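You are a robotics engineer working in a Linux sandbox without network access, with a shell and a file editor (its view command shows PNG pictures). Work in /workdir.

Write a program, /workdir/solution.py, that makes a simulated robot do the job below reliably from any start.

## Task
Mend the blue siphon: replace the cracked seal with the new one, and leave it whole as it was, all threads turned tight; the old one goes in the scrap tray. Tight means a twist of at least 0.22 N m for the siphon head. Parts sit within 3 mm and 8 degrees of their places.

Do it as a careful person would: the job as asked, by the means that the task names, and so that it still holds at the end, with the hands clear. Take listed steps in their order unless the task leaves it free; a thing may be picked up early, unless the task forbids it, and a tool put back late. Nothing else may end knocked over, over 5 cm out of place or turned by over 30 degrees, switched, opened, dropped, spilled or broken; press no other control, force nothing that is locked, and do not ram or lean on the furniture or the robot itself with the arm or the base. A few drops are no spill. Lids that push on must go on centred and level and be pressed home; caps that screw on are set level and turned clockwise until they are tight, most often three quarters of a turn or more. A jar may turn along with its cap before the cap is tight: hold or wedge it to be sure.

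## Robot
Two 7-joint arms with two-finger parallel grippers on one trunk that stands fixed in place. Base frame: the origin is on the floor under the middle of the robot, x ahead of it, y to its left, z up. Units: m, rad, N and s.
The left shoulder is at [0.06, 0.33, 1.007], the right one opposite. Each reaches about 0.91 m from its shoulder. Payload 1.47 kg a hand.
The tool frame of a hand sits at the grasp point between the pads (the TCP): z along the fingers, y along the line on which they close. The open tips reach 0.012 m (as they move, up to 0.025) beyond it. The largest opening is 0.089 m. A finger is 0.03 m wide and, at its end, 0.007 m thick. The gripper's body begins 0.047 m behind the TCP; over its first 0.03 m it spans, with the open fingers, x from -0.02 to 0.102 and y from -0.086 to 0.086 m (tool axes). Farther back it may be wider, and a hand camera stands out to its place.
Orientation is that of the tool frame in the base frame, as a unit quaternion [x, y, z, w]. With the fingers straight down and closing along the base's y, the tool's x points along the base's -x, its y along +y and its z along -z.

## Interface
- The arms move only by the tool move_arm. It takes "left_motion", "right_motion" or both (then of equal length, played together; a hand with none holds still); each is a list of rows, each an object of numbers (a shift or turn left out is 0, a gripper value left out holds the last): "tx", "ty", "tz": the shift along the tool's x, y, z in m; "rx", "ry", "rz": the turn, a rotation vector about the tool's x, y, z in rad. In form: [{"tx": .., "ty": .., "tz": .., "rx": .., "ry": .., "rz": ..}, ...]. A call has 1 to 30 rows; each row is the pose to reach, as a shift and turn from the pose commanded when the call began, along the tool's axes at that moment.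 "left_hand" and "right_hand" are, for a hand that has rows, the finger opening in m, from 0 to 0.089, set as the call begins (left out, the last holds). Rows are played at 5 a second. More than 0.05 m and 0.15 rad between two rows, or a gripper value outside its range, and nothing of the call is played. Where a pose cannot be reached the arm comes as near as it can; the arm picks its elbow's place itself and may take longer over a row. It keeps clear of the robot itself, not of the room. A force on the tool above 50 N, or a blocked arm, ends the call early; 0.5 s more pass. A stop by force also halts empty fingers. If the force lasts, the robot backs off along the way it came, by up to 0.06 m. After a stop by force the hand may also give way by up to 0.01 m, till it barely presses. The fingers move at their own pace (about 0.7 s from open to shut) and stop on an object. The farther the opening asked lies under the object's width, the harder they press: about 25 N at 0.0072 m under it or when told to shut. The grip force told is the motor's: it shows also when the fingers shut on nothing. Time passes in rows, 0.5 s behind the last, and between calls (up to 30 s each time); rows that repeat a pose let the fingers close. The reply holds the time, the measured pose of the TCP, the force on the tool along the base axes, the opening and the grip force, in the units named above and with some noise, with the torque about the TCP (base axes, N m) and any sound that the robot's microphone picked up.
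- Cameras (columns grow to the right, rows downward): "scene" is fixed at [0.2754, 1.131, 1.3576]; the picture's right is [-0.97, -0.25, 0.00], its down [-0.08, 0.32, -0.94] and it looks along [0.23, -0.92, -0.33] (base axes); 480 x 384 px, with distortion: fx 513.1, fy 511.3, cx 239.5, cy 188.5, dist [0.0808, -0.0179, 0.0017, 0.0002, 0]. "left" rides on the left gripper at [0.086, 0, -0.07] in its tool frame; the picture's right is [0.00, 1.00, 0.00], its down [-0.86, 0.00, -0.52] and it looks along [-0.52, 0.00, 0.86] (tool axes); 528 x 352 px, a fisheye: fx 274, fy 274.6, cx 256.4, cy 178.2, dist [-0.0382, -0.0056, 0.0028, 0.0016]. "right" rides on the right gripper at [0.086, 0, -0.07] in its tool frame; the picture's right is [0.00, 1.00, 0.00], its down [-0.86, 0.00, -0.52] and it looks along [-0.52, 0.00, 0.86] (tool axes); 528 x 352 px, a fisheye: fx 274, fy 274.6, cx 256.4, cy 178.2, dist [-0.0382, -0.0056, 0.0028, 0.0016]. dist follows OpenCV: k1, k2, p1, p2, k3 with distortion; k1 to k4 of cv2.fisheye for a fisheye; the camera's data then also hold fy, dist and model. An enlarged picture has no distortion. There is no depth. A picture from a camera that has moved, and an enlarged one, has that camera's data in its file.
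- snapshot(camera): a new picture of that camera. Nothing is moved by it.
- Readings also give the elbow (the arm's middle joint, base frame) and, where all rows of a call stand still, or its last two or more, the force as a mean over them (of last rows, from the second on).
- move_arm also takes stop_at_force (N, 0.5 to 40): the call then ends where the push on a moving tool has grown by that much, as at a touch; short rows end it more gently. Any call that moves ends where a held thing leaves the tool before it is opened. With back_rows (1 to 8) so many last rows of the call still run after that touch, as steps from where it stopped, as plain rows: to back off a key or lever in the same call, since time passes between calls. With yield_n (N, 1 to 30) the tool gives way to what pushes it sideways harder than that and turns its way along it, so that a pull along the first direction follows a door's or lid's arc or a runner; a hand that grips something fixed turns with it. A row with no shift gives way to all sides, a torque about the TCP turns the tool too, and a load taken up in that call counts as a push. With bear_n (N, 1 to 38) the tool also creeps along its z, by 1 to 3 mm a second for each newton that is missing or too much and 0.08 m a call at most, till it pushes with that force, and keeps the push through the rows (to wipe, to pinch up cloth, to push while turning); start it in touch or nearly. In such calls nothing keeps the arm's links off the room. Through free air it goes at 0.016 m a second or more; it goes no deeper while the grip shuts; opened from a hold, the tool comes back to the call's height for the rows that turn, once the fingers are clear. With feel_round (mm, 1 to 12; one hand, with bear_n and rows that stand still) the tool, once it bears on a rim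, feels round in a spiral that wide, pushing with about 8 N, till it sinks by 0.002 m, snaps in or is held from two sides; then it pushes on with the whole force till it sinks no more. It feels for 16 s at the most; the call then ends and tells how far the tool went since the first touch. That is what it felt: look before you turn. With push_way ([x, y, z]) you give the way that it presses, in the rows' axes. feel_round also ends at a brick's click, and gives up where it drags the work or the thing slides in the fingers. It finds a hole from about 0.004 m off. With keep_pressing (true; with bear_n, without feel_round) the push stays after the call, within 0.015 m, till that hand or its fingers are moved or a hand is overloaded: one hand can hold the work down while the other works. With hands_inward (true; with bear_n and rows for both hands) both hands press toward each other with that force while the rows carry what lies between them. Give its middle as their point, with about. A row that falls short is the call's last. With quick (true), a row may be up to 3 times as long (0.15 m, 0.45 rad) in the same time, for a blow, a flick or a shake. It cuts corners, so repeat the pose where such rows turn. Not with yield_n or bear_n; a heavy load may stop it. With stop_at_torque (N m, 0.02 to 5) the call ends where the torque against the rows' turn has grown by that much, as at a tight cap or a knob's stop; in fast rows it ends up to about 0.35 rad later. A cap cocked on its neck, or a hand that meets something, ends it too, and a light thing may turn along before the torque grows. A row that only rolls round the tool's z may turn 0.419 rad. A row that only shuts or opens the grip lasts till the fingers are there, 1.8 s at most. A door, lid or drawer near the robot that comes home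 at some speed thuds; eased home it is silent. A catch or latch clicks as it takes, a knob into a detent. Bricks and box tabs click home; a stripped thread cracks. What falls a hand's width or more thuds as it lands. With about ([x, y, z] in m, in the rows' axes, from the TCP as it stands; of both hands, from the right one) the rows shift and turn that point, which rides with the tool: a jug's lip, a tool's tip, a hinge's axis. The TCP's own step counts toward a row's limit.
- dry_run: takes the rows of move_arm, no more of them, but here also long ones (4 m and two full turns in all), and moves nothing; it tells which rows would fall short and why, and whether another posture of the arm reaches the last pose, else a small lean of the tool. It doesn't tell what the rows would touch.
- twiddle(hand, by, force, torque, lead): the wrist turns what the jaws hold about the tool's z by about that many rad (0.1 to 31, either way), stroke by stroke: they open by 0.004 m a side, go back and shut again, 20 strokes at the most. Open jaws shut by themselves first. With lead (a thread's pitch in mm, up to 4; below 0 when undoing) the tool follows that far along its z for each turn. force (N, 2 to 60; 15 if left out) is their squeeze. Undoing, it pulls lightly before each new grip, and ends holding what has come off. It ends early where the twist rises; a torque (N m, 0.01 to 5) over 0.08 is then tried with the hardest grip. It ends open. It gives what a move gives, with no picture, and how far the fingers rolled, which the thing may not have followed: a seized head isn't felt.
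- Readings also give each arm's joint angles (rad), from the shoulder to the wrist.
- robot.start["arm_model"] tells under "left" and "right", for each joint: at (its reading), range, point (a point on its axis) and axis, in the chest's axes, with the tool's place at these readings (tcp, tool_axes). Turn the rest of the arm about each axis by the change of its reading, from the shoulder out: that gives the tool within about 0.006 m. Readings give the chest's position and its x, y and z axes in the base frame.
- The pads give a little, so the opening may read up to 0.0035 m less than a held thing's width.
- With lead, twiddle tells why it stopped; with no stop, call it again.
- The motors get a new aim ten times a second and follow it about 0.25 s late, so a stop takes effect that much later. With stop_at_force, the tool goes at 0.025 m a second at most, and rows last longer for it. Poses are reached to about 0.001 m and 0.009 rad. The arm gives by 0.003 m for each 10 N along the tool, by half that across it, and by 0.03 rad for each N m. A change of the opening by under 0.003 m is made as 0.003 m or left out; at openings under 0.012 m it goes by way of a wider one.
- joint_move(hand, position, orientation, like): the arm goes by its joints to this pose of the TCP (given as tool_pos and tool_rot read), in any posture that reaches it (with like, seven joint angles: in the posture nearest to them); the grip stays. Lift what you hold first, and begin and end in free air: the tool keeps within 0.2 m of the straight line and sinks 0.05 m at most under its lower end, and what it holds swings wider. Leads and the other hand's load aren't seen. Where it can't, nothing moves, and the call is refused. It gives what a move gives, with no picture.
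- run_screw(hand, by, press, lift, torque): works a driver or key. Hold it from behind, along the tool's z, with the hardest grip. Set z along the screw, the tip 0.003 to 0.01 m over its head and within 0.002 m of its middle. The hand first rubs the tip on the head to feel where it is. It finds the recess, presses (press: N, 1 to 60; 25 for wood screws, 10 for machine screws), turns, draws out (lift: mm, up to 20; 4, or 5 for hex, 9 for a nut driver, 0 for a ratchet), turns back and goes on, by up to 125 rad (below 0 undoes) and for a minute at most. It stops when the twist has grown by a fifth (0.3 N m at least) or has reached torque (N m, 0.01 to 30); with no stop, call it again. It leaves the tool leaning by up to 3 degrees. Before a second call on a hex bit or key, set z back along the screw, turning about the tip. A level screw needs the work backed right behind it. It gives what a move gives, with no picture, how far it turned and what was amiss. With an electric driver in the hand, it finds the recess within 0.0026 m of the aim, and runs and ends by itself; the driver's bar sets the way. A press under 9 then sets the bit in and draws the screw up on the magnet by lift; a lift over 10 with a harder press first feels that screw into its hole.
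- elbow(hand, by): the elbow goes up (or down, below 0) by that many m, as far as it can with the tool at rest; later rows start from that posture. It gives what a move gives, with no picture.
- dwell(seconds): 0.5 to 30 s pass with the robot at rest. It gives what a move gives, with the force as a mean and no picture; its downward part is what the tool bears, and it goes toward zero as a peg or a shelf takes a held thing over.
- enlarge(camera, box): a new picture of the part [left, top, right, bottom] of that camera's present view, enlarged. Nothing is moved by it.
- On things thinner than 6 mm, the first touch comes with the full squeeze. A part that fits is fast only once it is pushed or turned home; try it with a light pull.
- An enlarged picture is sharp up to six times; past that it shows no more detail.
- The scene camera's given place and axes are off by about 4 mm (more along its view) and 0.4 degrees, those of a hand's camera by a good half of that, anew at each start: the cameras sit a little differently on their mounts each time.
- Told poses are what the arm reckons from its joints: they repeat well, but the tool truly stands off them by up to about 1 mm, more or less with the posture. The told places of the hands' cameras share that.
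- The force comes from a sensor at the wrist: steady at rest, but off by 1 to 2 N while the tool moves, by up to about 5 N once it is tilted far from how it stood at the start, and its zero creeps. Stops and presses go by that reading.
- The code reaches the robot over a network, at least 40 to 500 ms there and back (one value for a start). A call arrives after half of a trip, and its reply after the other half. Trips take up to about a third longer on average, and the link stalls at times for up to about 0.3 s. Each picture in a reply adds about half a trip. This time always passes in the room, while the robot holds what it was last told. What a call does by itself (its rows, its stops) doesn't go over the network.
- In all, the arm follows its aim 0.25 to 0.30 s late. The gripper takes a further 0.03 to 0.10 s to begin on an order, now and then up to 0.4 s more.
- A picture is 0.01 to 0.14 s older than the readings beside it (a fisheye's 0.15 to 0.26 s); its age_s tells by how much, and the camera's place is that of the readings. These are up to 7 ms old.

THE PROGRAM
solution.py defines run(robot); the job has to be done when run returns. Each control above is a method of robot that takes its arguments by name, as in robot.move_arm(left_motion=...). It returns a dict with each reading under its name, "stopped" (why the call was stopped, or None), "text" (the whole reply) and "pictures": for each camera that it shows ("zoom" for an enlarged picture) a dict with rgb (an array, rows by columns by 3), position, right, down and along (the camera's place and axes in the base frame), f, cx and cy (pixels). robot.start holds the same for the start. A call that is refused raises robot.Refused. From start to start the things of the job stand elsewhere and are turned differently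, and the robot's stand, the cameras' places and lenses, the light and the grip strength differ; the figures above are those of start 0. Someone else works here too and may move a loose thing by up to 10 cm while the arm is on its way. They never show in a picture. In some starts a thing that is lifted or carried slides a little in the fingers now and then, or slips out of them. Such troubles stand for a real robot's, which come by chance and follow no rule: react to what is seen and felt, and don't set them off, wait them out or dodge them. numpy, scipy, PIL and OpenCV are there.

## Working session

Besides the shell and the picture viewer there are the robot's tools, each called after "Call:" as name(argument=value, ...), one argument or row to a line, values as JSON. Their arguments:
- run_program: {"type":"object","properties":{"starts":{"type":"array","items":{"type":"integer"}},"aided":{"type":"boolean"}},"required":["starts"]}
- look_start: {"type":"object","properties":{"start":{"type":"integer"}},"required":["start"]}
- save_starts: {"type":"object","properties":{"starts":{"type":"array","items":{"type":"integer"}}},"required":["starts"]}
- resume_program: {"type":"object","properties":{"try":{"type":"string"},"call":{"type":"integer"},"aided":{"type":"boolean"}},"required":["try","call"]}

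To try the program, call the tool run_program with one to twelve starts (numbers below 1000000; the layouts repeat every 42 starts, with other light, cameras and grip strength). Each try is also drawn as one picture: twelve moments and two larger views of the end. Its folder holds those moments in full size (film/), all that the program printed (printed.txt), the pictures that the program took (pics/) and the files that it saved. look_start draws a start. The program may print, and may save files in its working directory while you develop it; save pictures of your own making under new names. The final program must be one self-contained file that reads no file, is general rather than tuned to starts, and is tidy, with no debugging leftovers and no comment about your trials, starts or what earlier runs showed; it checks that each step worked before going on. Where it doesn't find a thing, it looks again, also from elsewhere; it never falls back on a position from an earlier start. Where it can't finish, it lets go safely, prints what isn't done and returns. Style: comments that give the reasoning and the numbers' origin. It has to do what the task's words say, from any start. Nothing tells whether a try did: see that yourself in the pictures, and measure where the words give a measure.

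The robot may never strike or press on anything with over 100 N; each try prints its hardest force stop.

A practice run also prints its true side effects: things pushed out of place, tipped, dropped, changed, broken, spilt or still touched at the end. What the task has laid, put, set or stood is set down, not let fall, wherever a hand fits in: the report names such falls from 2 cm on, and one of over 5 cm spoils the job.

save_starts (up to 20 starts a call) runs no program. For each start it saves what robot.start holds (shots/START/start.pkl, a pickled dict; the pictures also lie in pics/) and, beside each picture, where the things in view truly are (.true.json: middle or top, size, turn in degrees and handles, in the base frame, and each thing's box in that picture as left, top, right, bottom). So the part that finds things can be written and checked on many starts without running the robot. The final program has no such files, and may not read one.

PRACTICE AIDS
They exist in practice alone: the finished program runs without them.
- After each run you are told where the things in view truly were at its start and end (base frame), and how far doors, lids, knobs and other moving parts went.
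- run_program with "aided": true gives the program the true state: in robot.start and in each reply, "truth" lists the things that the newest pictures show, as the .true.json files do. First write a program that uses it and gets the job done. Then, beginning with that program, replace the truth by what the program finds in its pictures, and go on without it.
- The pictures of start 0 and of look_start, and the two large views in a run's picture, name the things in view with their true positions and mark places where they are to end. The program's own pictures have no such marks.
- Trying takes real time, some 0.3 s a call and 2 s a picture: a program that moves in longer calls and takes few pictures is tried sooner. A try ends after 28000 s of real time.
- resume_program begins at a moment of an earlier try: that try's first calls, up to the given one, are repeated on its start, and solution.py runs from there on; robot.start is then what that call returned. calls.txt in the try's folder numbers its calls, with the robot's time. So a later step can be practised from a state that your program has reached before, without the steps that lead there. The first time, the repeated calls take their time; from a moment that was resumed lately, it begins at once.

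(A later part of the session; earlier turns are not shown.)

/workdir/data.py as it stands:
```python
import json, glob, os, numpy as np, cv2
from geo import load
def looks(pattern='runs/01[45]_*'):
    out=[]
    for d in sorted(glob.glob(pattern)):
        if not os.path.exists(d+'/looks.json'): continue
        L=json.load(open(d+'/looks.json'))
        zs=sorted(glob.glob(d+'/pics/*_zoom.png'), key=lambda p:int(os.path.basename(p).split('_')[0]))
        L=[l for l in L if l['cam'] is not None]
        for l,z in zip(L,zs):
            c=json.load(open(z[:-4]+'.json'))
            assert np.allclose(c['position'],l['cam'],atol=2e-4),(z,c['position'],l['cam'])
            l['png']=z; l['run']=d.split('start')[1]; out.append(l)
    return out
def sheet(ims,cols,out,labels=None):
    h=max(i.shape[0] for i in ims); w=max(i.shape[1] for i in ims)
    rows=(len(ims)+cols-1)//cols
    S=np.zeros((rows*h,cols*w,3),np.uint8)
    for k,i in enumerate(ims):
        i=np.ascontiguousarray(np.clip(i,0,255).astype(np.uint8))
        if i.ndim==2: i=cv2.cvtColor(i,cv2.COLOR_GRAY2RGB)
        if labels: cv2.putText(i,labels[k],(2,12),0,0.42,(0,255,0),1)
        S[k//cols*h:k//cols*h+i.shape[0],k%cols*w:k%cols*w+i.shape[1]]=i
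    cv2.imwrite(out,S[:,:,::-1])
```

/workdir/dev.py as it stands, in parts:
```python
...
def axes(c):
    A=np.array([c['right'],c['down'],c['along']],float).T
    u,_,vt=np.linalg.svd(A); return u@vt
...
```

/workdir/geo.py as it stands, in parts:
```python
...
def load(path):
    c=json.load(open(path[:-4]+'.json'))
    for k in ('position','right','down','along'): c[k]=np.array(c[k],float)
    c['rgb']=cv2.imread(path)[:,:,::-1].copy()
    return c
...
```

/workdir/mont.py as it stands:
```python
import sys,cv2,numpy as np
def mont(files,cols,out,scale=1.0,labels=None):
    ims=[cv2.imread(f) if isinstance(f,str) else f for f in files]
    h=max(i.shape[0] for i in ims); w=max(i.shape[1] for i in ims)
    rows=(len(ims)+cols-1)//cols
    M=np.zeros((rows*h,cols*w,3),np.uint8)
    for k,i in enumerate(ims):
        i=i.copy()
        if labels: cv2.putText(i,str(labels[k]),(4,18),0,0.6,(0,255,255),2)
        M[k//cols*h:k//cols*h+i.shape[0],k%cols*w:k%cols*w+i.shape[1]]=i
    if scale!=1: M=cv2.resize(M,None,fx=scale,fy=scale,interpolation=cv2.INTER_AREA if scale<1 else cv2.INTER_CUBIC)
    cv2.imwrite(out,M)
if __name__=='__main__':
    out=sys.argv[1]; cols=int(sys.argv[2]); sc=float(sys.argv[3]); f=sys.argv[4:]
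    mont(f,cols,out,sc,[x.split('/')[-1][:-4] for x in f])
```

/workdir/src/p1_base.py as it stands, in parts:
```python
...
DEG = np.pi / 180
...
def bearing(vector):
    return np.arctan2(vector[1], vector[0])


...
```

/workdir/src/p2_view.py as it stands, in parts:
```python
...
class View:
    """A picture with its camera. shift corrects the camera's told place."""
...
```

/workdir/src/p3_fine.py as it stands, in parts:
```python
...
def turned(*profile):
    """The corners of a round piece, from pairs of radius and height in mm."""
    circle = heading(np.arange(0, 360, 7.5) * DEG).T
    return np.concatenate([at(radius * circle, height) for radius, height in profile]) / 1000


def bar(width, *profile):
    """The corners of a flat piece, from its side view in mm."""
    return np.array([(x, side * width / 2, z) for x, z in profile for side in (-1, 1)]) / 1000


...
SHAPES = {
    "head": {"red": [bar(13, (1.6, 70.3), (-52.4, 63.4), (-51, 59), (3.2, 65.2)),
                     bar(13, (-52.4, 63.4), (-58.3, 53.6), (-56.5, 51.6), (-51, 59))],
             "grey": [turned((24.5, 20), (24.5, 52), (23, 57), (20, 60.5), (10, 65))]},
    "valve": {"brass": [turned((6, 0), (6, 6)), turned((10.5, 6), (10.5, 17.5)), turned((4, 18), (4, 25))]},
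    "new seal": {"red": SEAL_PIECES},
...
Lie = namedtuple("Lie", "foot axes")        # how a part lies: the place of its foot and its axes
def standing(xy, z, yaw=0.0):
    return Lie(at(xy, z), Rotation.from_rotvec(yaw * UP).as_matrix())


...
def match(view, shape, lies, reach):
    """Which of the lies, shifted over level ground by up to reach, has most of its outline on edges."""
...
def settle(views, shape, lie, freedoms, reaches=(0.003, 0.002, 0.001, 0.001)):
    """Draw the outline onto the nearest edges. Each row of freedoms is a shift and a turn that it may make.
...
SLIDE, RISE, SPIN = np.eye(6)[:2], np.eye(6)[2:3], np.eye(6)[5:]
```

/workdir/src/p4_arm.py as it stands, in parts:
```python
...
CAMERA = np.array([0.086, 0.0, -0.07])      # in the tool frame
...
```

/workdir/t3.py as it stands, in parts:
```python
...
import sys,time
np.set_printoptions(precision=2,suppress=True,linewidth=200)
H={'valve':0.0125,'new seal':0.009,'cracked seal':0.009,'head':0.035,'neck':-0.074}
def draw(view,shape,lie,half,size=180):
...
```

```bash
cd /workdir && cat > t7.py <<'EOF'
from t3 import *
MOUNT=np.array([[0, -0.856, -0.517], [1, 0, 0], [0, -0.517, 0.856]])
def shape(p):
    w,ax,az,bx,bz,cx,cz,fx,fz,r0,r1,r2,r3,ez=p
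    return {"red":[bar(w,(ax,az),(bx,bz),(-51,ez),(fx,fz)),bar(w,(bx,bz),(cx,cz),(-55.5,51.6),(-51,ez))],
            "grey":[turned((r0,20),(r0,49),(r1,54),(r2,58),(r3,61),(10,65))]}
HS=shape([13.6,1.7,70.4,-51.3,63.9,-56.8,53.9,3.5,65.3,24.3,23.4,22.3,19.5,59.5])
def ground(view,lie,top,z):
    p=lie.foot+lie.axes[:,2]*top; r=p-view.position
    return (view.position+r*(z+top-view.position[2])/r[2])[:2]
if __name__=='__main__':
  L=looks('runs/019_*')
  for run in ('13','26','2'):
    for kind,name,sh,foot,top in (('head','both',HS,.903,.06),('head','lever',{'red':HS['red']},.903,.068),('head','body',{'grey':HS['grey']},.903,.05),('new seal','seal',SHAPES['new seal'],.744,.018)):
        ls=[l for l in L if l['run']==run and l['kind']==kind]
        M=[];R=[];Z=[];Dl=[];Y=[]
        for l in ls:
            v=View(load(l['png'])); t=l['truth']
            lie=match(v,HS if kind=='head' else sh,[standing(t['centre'],foot,t['yaw']*DEG)],.01)[1]
            q,lie=settle([v],sh,lie,np.r_[SLIDE,RISE,SPIN] if name in('both','lever') else np.r_[SLIDE,RISE])
            M.append(ground(v,lie,top,foot)); A=np.array(l['axes']); R.append(A[:2,:2]); Z.append(lie.foot[2]-foot); Y.append(bearing(lie.axes[:,0])/DEG)
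            Dl.append((np.array(l['pos'])+A@CAMERA-v.position)[:2])
        M=np.array(M);R=np.array(R);Dl=np.array(Dl)
        for mode,m in (('told',M),('nominal',M+Dl)):
            A=np.concatenate([np.c_[np.eye(2),r] for r in R]); x=np.linalg.lstsq(A,m.ravel(),rcond=None)[0]; r=(m.ravel()-A@x).reshape(-1,2)
            rt=np.einsum('nij,ni->nj',R,r)*1000
            print(run,name,mode,len(m),'p-true',(x[:2]-t['centre'][:2])*1000,'b',x[2:]*1000,'rms',rt.std(0),'dz %.1f+-%.1f'%(np.mean(Z)*1000,np.std(Z)*1000),'yaw sd %.2f'%np.std(Y))
EOF
python3 t7.py
```

```text
13 both told 11 p-true [0.1  0.24] b [-1.22  0.71] rms [0.32 0.22] dz -4.4+-0.5 yaw sd 0.28
13 both nominal 11 p-true [-0.27  0.75] b [-0.86  0.82] rms [0.27 0.26] dz -4.4+-0.5 yaw sd 0.28
13 lever told 11 p-true [0.32 0.35] b [-1.08  0.68] rms [0.35 0.22] dz -5.1+-0.8 yaw sd 0.36
13 lever nominal 11 p-true [-0.05  0.85] b [-0.73  0.79] rms [0.27 0.28] dz -5.1+-0.8 yaw sd 0.36
13 body told 11 p-true [0.07 0.26] b [-1.21  0.71] rms [0.31 0.23] dz -4.0+-0.5 yaw sd 0.00
13 body nominal 11 p-true [-0.31  0.76] b [-0.85  0.82] rms [0.29 0.26] dz -4.0+-0.5 yaw sd 0.00
13 seal told 11 p-true [ 0.44 -0.82] b [-1.89  0.97] rms [0.65 0.61] dz -4.5+-0.8 yaw sd 0.00
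13 seal nominal 11 p-true [ 0.07 -0.32] b [-1.48  0.96] rms [0.53 0.69] dz -4.5+-0.8 yaw sd 0.00
26 both told 6 p-true [0.81 0.81] b [1.13 0.45] rms [0.23 0.11] dz 1.4+-0.2 yaw sd 0.06
26 both nominal 6 p-true [-0.69  0.74] b [1.82 0.17] rms [0.29 0.17] dz 1.4+-0.2 yaw sd 0.06
26 lever told 6 p-true [1.07 0.82] b [1.04 0.4 ] rms [0.27 0.15] dz 1.1+-0.4 yaw sd 0.07
26 lever nominal 6 p-true [-0.42  0.75] b [1.73 0.13] rms [0.34 0.19] dz 1.1+-0.4 yaw sd 0.07
26 body told 6 p-true [0.75 0.79] b [1.23 0.44] rms [0.24 0.12] dz 1.5+-0.3 yaw sd 0.00
26 body nominal 6 p-true [-0.75  0.72] b [1.92 0.17] rms [0.29 0.16] dz 1.5+-0.3 yaw sd 0.00
26 seal told 11 p-true [0.92 0.69] b [0.89 0.48] rms [0.14 0.1 ] dz 1.4+-0.2 yaw sd 0.00
26 seal nominal 11 p-true [-0.18  0.59] b [1.14 0.52] rms [0.25 0.26] dz 1.4+-0.2 yaw sd 0.00
2 both told 11 p-true [-1.42  1.04] b [ 0.62 -0.55] rms [0.13 0.13] dz -0.5+-0.4 yaw sd 0.43
2 both nominal 11 p-true [-0.81  0.54] b [ 1.02 -0.59] rms [0.22 0.24] dz -0.5+-0.4 yaw sd 0.43
2 lever told 11 p-true [-1.3   1.25] b [ 0.63 -0.66] rms [0.18 0.21] dz -1.7+-1.3 yaw sd 0.32
2 lever nominal 11 p-true [-0.69  0.75] b [ 1.03 -0.7 ] rms [0.25 0.3 ] dz -1.7+-1.3 yaw sd 0.32
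2 body told 11 p-true [-1.51  1.04] b [ 0.72 -0.53] rms [0.15 0.13] dz 0.4+-0.3 yaw sd 0.00
2 body nominal 11 p-true [-0.9   0.54] b [ 1.12 -0.58] rms [0.21 0.25] dz 0.4+-0.3 yaw sd 0.00
2 seal told 11 p-true [-0.91  0.89] b [ 0.15 -0.5 ] rms [0.21 0.12] dz -1.1+-0.2 yaw sd 0.00
2 seal nominal 11 p-true [-0.32  0.23] b [ 0.51 -0.41] rms [0.39 0.41] dz -1.1+-0.2 yaw sd 0.00
```

```bash
cd /workdir && cat > t8.py <<'EOF'
from t7 import *
SHAPES['head']=HS
L=looks(); ims=[];lab=[]
g=None
for l in L:
    if l['tag'] not in('gripped','lifted','carried') or l['kind'] not in sys.argv[1].split(','): continue
    kind=l['kind']; sh=SHAPES[kind]; v=View(load(l['png'])); A=np.array(l['axes']); P=np.array(l['pos']); t=l['truth']
    tt=A.T@(np.array(t['centre'])-P)
    fr=np.array([np.r_[A[:,0],0,0,0],np.r_[A[:,1],0,0,0],np.r_[A[:,2],0,0,0],np.r_[0,0,0,A[:,1]]]+([np.r_[0,0,0,A[:,2]]] if kind=='head' else []))
    if l['tag']=='gripped':
        lie=standing(t['centre'],t['centre'][2]-H[kind],t['yaw']*DEG)
        lie=match(v,sh,[lie],.006)[1]
    else: lie=Lie(P+A@g.foot,A@g.axes)
    q,full=settle([v],sh,lie,fr)
    q1,one=settle([v],sh,lie,fr[[1,2]+([4] if kind=='head' else [])])
    mid=lambda x: A.T@(x.foot+x.axes[:,2]*H[kind]-P)
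    til=lambda x: np.degrees(np.arctan2((A.T@x.axes[:,2])[0],-(A.T@x.axes[:,2])[2]))
    if l['tag']=='gripped': g=Lie(A.T@(one.foot-P),A.T@one.axes); t0=tt; f0=mid(full); o0=mid(one); a0=til(full); tilt0=t.get('tilt'); s=f"{l['run']:3}{kind[:5]} q{q:.2f} {q1:.2f} tilt {a0:5.1f}"
    else:
        s2=f" | true {(tt-t0)*1000} t{t.get('tilt')} full {(mid(full)-f0)*1000} {til(full)-a0:5.1f} q{q:.2f} one {(mid(one)-o0)[1:]*1000} q{q1:.2f}"
        if l['tag']=='carried': print(s,s2)
    if len(ims)<16 and l['tag']=='carried': ims.append(draw(v,sh,full,.055 if kind=='head' else .024)); lab.append(l['run'])
sheet(ims,8,'my/t8_%s.png'%sys.argv[1][:3],lab)
EOF
sed -i 's/precision=2/precision=1/' t3.py; python3 t8.py valve; python3 t8.py "new seal"; python3 t8.py head;  python3 t8.py "cracked seal"; python3 mont.py my/m.png 1 1 my/t8_val.png my/t8_new.png my/t8_hea.png my/t8_cra.png
```

```text
13 valve q0.62 0.55 tilt   0.4  | true [-0.3  0.5  1.2] t0 full [-2.6  0.5  3.6]  -0.6 q0.66 one [0.6 1.1] q0.46
13 valve q0.62 0.45 tilt   0.2  | true [-0.   0.2  1.2] t0 full [-1.7  0.6  1.8]  -0.8 q0.72 one [0.9 0.1] q0.44
3  valve q0.62 0.63 tilt  -1.2  | true [ 0.6 -0.7  0.6] t0 full [ 1.2 -0.6 -1.3]   4.3 q0.55 one [0.2 0. ] q0.59
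0  valve q0.55 0.59 tilt  -0.4  | true [ 0.9 -0.2  1. ] t0 full [-1.  -0.1  2.4]  -0.4 q0.61 one [-0.3  1.3] q0.64
0  valve q0.63 0.63 tilt  -0.7  | true [ 0.9 -0.3 -0.2] t0 full [-9.   0.6  7.9]   0.7 q0.76 one [0.5 0.1] q0.76
1  valve q0.62 0.46 tilt  -0.0  | true [0.1 0.5 0.8] t0 full [ 0.4  0.5 -0.6]   2.5 q0.56 one [0.5 0.3] q0.38
1  valve q0.64 0.38 tilt   0.4  | true [0.1 0.2 0.7] t0 full [-5.4 -0.6  4.2]   3.3 q0.49 one [ 1.2 -0.4] q0.53
15 valve q0.77 0.70 tilt  -0.7  | true [ 1.  -1.2  0.2] t0 full [-1.  -0.2  2. ]   0.1 q0.63 one [-0.  1.] q0.53
15 valve q0.62 0.56 tilt   3.7  | true [ 0.2 -1.   0.5] t0 full [-2.9 -0.5  2.9]  -3.8 q0.80 one [-0.2  0.2] q0.59
17 valve q0.55 0.55 tilt  -1.0  | true [-0.1  0.2  0.3] t0 full [-2.5 -0.3  2.7]   0.1 q0.65 one [-0.3  0.4] q0.45
17 valve q0.75 0.72 tilt   0.3  | true [-0.6 -0.6  0.3] t0 full [ 1.7  0.2 -1.9]   0.3 q0.59 one [ 0.2 -0.3] q0.46
18 valve q0.64 0.65 tilt   0.8  | true [-0.5 -0.4  0.7] t0 full [-1.5 -0.2  1.2]  -0.7 q0.65 one [ 0.1 -0.2] q0.57
18 valve q0.52 0.66 tilt   5.1  | true [ 0.4 -0.5 -0. ] t0 full [-3.3 -0.9  3.5]  -4.7 q0.72 one [-0.  0.] q0.72
2  valve q0.62 0.61 tilt   0.2  | true [-0.2  0.1  0.2] t0 full [-0.5  0.1 -1.3]   3.3 q0.50 one [ 0. -2.] q0.40
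26 valve q0.61 0.61 tilt  -0.7  | true [0.3 0.7 0.8] t0 full [0.1 0.2 1.4]   0.2 q0.58 one [0.2 1.5] q0.59
26 valve q0.61 0.58 tilt   0.0  | true [-0.4 -0.3  0.1] t0 full [-9.4 -0.8  8. ]   1.5 q0.42 one [-0.3 -0.2] q0.63
35 valve q0.43 0.48 tilt   7.1  | true [-0.2 -0.6 -0.5] t0 full [-5.4  1.1  5.8]  -7.4 q0.63 one [-0.2  0.5] q0.63
37 valve q0.68 0.64 tilt   0.1  | true [-0.  -0.9  0.6] t0 full [-1.6 -0.1  1.6]  -0.1 q0.66 one [-0.1  0.1] q0.69
37 valve q0.47 0.63 tilt   4.0  | true [0.4 0.4 0.8] t1 full [-3.7  0.9  3.5]  -3.5 q0.73 one [-0.  -0.4] q0.71
4  valve q0.58 0.58 tilt   2.2  | true [ 0.9 -0.7  0.1] t0 full [-2.7 -0.5  3.4]  -2.5 q0.65 one [-0.8  0.8] q0.40
4  valve q0.54 0.48 tilt   2.5  | true [-0.5 -0.2  0. ] t0 full [-2.   0.5  1.6]  -2.6 q0.67 one [ 0.  -0.4] q0.49
8  valve q0.50 0.38 tilt   0.1  | true [-0.1 -0.1 -0.9] t0 full [-6.3  0.8  4.8]   4.6 q0.40 one [-2.1 -1. ] q0.56
8  valve q0.44 0.54 tilt   7.2  | true [-0.7  1.   0.5] t0 full [-2.5 -0.9  2.4]  -7.4 q0.57 one [ 0.4 -0.4] q0.55
13 new s q0.71 0.34 tilt  28.6  | true [ 0.6 -0.  -0.5] t0 full [-0.6  0.   0.3]   0.7 q0.72 one [ 1.7 -1.9] q0.36
3  new s q0.56 0.28 tilt   0.1  | true [ 0.8  0.5 -0.1] t0 full [-6.   1.   6.7]  11.6 q0.57 one [-0.4  0.5] q0.29
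0  new s q0.71 0.27 tilt  34.2  | true [0.1 0.7 0.6] t0 full [-1.2  0.6  2. ]   2.1 q0.73 one [0.9 0.4] q0.38
1  new s q0.57 0.55 tilt   0.9  | true [ 0.6  0.2 -0.2] t0 full [-5.6 -0.8  5.6]  12.5 q0.59 one [-2.1 -0.4] q0.44
15 new s q0.57 0.36 tilt   6.8  | true [ 0.  -0.7  0.5] t0 full [ 0.2 -0.4 -0.3]  -0.9 q0.57 one [-0.3 -0. ] q0.36
17 new s q0.35 0.31 tilt  17.3  | true [ 0.2 -0.3  0.4] t0 full [ 1.5 -0.  -7. ]  35.4 q0.68 one [0.9 0.3] q0.36
18 new s q0.55 0.33 tilt   6.9  | true [-0.5 -0.5  0.5] t0 full [-7.3  0.5  7.1]  17.4 q0.58 one [ 0.3 -0.1] q0.34
2  new s q0.56 0.38 tilt   2.3  | true [ 0.  -0.4  0.7] t0 full [-0.   0.   0.2]  -0.5 q0.56 one [-0.   0.2] q0.43
26 new s q0.54 0.35 tilt  39.3  | true [-0.6 -0.3  0.6] t0 full [-0.2 -0.   0.6]  -5.1 q0.74 one [ 0.3 -0.4] q0.34
35 new s q0.64 0.35 tilt  27.4  | true [-0.2 -0.2  0. ] t0 full [-0.8  0.2 -0. ]   5.5 q0.64 one [ 0.3 -0.5] q0.37
37 new s q0.57 0.34 tilt  28.3  | true [-0.4  0.6  0.4] t0 full [-0.8 -0.1  0.4]   2.3 q0.59 one [-1.9 -0.8] q0.36
4  new s q0.63 0.37 tilt  25.1  | true [ 0.2  0.8 -0.1] t0 full [ 21.1  -4.4 -22.1] -29.6 q0.43 one [-0.2 -0.4] q0.38
8  new s q0.57 0.51 tilt  -0.6  | true [-0.1 -0.1  0.2] t0 full [-9.7 -0.1  9.9]  22.1 q0.69 one [-0.4  0.1] q0.54
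13 head q0.67 0.33 tilt  -0.4  | true [ 0.7 -0.2  1.1] t0 full [0.8 0.2 1.9]  -0.4 q0.74 one [0.1 2.2] q0.42
13 head q0.38 0.24 tilt  -1.5  | true [ 0.4  0.2 -0.2] t0 full [-1.1 -0.6  1.5]  -1.3 q0.35 one [-0.1  0.7] q0.15
3  head q0.56 0.50 tilt  -0.9  | true [-0.9 -1.2 19.3] t0 full [-13.2   0.3   4.7]  18.6 q0.24 one [0.9 0.2] q0.12
0  head q0.54 0.42 tilt   0.4  | true [-0.4 -0.4 -0.1] t0 full [ 0.4 -0.5  0.2]  -1.9 q0.59 one [-0.5  0.1] q0.44
0  head q0.57 0.44 tilt  -1.5  | true [ 0.7  0.4 -0.1] t0 full [-2.8 -0.5  0.7]   3.5 q0.61 one [-1.4  0.1] q0.39
1  head q0.68 0.66 tilt   2.1  | true [ 0.5 -1.  -0.7] t0 full [-0.1  0.1 -0.4]  -0.4 q0.59 one [ 0.2 -0.9] q0.58
1  head q0.63 0.54 tilt  -1.1  | true [ 0.4  0.9 -0.5] t0 full [-2.2 -0.1 -0.3]   3.3 q0.70 one [-0.1 -0.3] q0.60
15 head q0.70 0.48 tilt   0.5  | true [-0.6 -0.9  1.1] t0 full [-0.3 -0.4  0.6]  -0.9 q0.61 one [-0.4  0.3] q0.40
15 head q0.38 0.17 tilt  -2.4  | true [ 0.4  0.  -0.3] t0 full [-1.1  1.   0.4]   0.1 q0.38 one [-0.3 -0. ] q0.17
17 head q0.60 0.53 tilt   0.4  | true [ 0.6 -0.2  0.1] t0 full [-1.3  0.   0.9]   0.8 q0.68 one [0.1 0.4] q0.59
17 head q0.73 0.60 tilt   0.7  | true [ 0.3 -0.5  0.7] t0 full [0.2 0.1 0.2]  -0.1 q0.68 one [0.2 0.3] q0.65
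18 head q0.56 0.48 tilt   0.5  | true [-0.1 -1.6  2.1] t0 full [-1.7 -0.8  3.2]   0.3 q0.68 one [-0.9  2.7] q0.46
18 head q0.62 0.49 tilt   0.9  | true [ 0.5 -0.7 -0.1] t0 full [ 1.4 -0.2 -0.8]   3.5 q0.60 one [-0.2 -0.2] q0.49
2  head q0.59 0.39 tilt  -0.4  | true [ 0.1 -0.2  2. ] t1 full [ 1.2 -0.5  1.6]  -1.5 q0.60 one [-0.6  1.8] q0.43
26 head q0.53 0.53 tilt   0.0  | true [ 0.5 -0.9 -0.4] t0 full [ 0.  -0.   0.1]  -1.1 q0.69 one [ 0.1 -0.4] q0.52
26 head q0.64 0.47 tilt  -1.6  | true [-0.8 -0.3 -0. ] t0 full [-1.8  0.2  0.6]   2.8 q0.62 one [0.1 0.6] q0.50
35 head q0.58 0.47 tilt   1.6  | true [ 0.2 -0.5 -0.5] t0 full [-0.9 -0.1  0.4]  -0.4 q0.49 one [-0.2 -0.4] q0.39
37 head q0.58 0.50 tilt   0.6  | true [-0.4  0.5 -0.3] t0 full [-0.3 -0.   0.8]  -0.4 q0.62 one [-0.1  0.6] q0.59
37 head q0.66 0.65 tilt  -1.2  | true [-0.3 -0.7  0.1] t0 full [-1.5 -0.6 -0.2]   3.2 q0.54 one [-0.5 -0.2] q0.52
4  head q0.67 0.40 tilt   0.7  | true [ 1.2 -1.   2. ] t1 full [-2.1  0.6  3.5]   1.3 q0.66 one [0.7 2.3] q0.34
4  head q0.63 0.32 tilt   1.9  | true [-0.3  0.8  1.1] t0 full [ 1.4 -0.2  0.3]   1.9 q0.54 one [-0.2  0.3] q0.33
8  head q0.71 0.40 tilt   2.2  | true [0.4 0.6 1.2] t0 full [0.1 0.1 0.9]  -1.0 q0.61 one [-0.4  0.8] q0.46
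8  head q0.49 0.39 tilt   0.3  | true [-0.2  0.1 -0. ] t0 full [-0.8  0.1  0.4]   1.7 q0.70 one [0.2 0.8] q0.54
13 crack q0.52 0.39 tilt  15.3  | true [ 0.4  0.2 -0.3] t0 full [ 11.8  -3.1 -13.8] -21.2 q0.43 one [-0.4 -0.4] q0.40
3  crack q0.59 0.48 tilt  10.6  | true [-0.  -0.9  0.9] t1 full [-2.3  0.1 -0.5]  14.0 q0.34 one [ 0.  -2.8] q0.28
0  crack q0.52 0.34 tilt  13.3  | true [ 0.7 -0.   0.2] t0 full [-1.4 -0.3  0.6]  -8.2 q0.54 one [-2.9 -1.2] q0.36
1  crack q0.51 0.33 tilt  12.1  | true [ 0.7 -0.1  0.4] t0 full [-0.7 -0.5  0.6]  -8.0 q0.51 one [0.1 0.5] q0.40
15 crack q0.48 0.59 tilt  18.0  | true [-0.7  0.2  0.7] t0 full [  9.2   1.2 -11.3] -40.5 q0.44 one [-0.5  2.4] q0.36
17 crack q0.56 0.35 tilt   4.2  | true [ 0.1  0.4 -0.1] t0 full [-0.9 -0.6 -0.1]  -4.8 q0.60 one [-2.4 -1.3] q0.39
18 crack q0.48 0.36 tilt   9.2  | true [-0.8 -1.2  0.1] t0 full [-0.7 -0.6 -0.4]  -5.6 q0.58 one [-0.4 -0.8] q0.42
2  crack q0.36 0.29 tilt -18.3  | true [-0.2  0.5  1.3] t0 full [-0.9 -0.   3.1]   5.9 q0.20 one [1.9 0.6] q0.27
26 crack q0.51 0.40 tilt  12.4  | true [-0.1 -0.3  0. ] t0 full [-1.3  0.1  0.5]  -6.5 q0.49 one [-0.2 -0.4] q0.35
35 crack q0.42 0.41 tilt  -9.2  | true [0.1 0.2 0.3] t0 full [-1.4  0.1 -2.1]   2.9 q0.58 one [-2.3 -1.9] q0.39
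37 crack q0.48 0.41 tilt   9.0  | true [-1.3 -1.1  0.9] t0 full [-2.9 -1.4  2.1]  29.4 q0.49 one [-3.5 -0.4] q0.38
4  crack q0.53 0.45 tilt  15.1  | true [ 0.5 -1.1  0.4] t0 full [-1.6  0.2  1.2]  -8.9 q0.50 one [-2.1  0.2] q0.35
8  crack q0.51 0.35 tilt   4.4  | true [ 0.2  0.8 -0.1] t0 full [-0.6  0.3  1.2] -12.0 q0.48 one [0.4 2.4] q0.26
```

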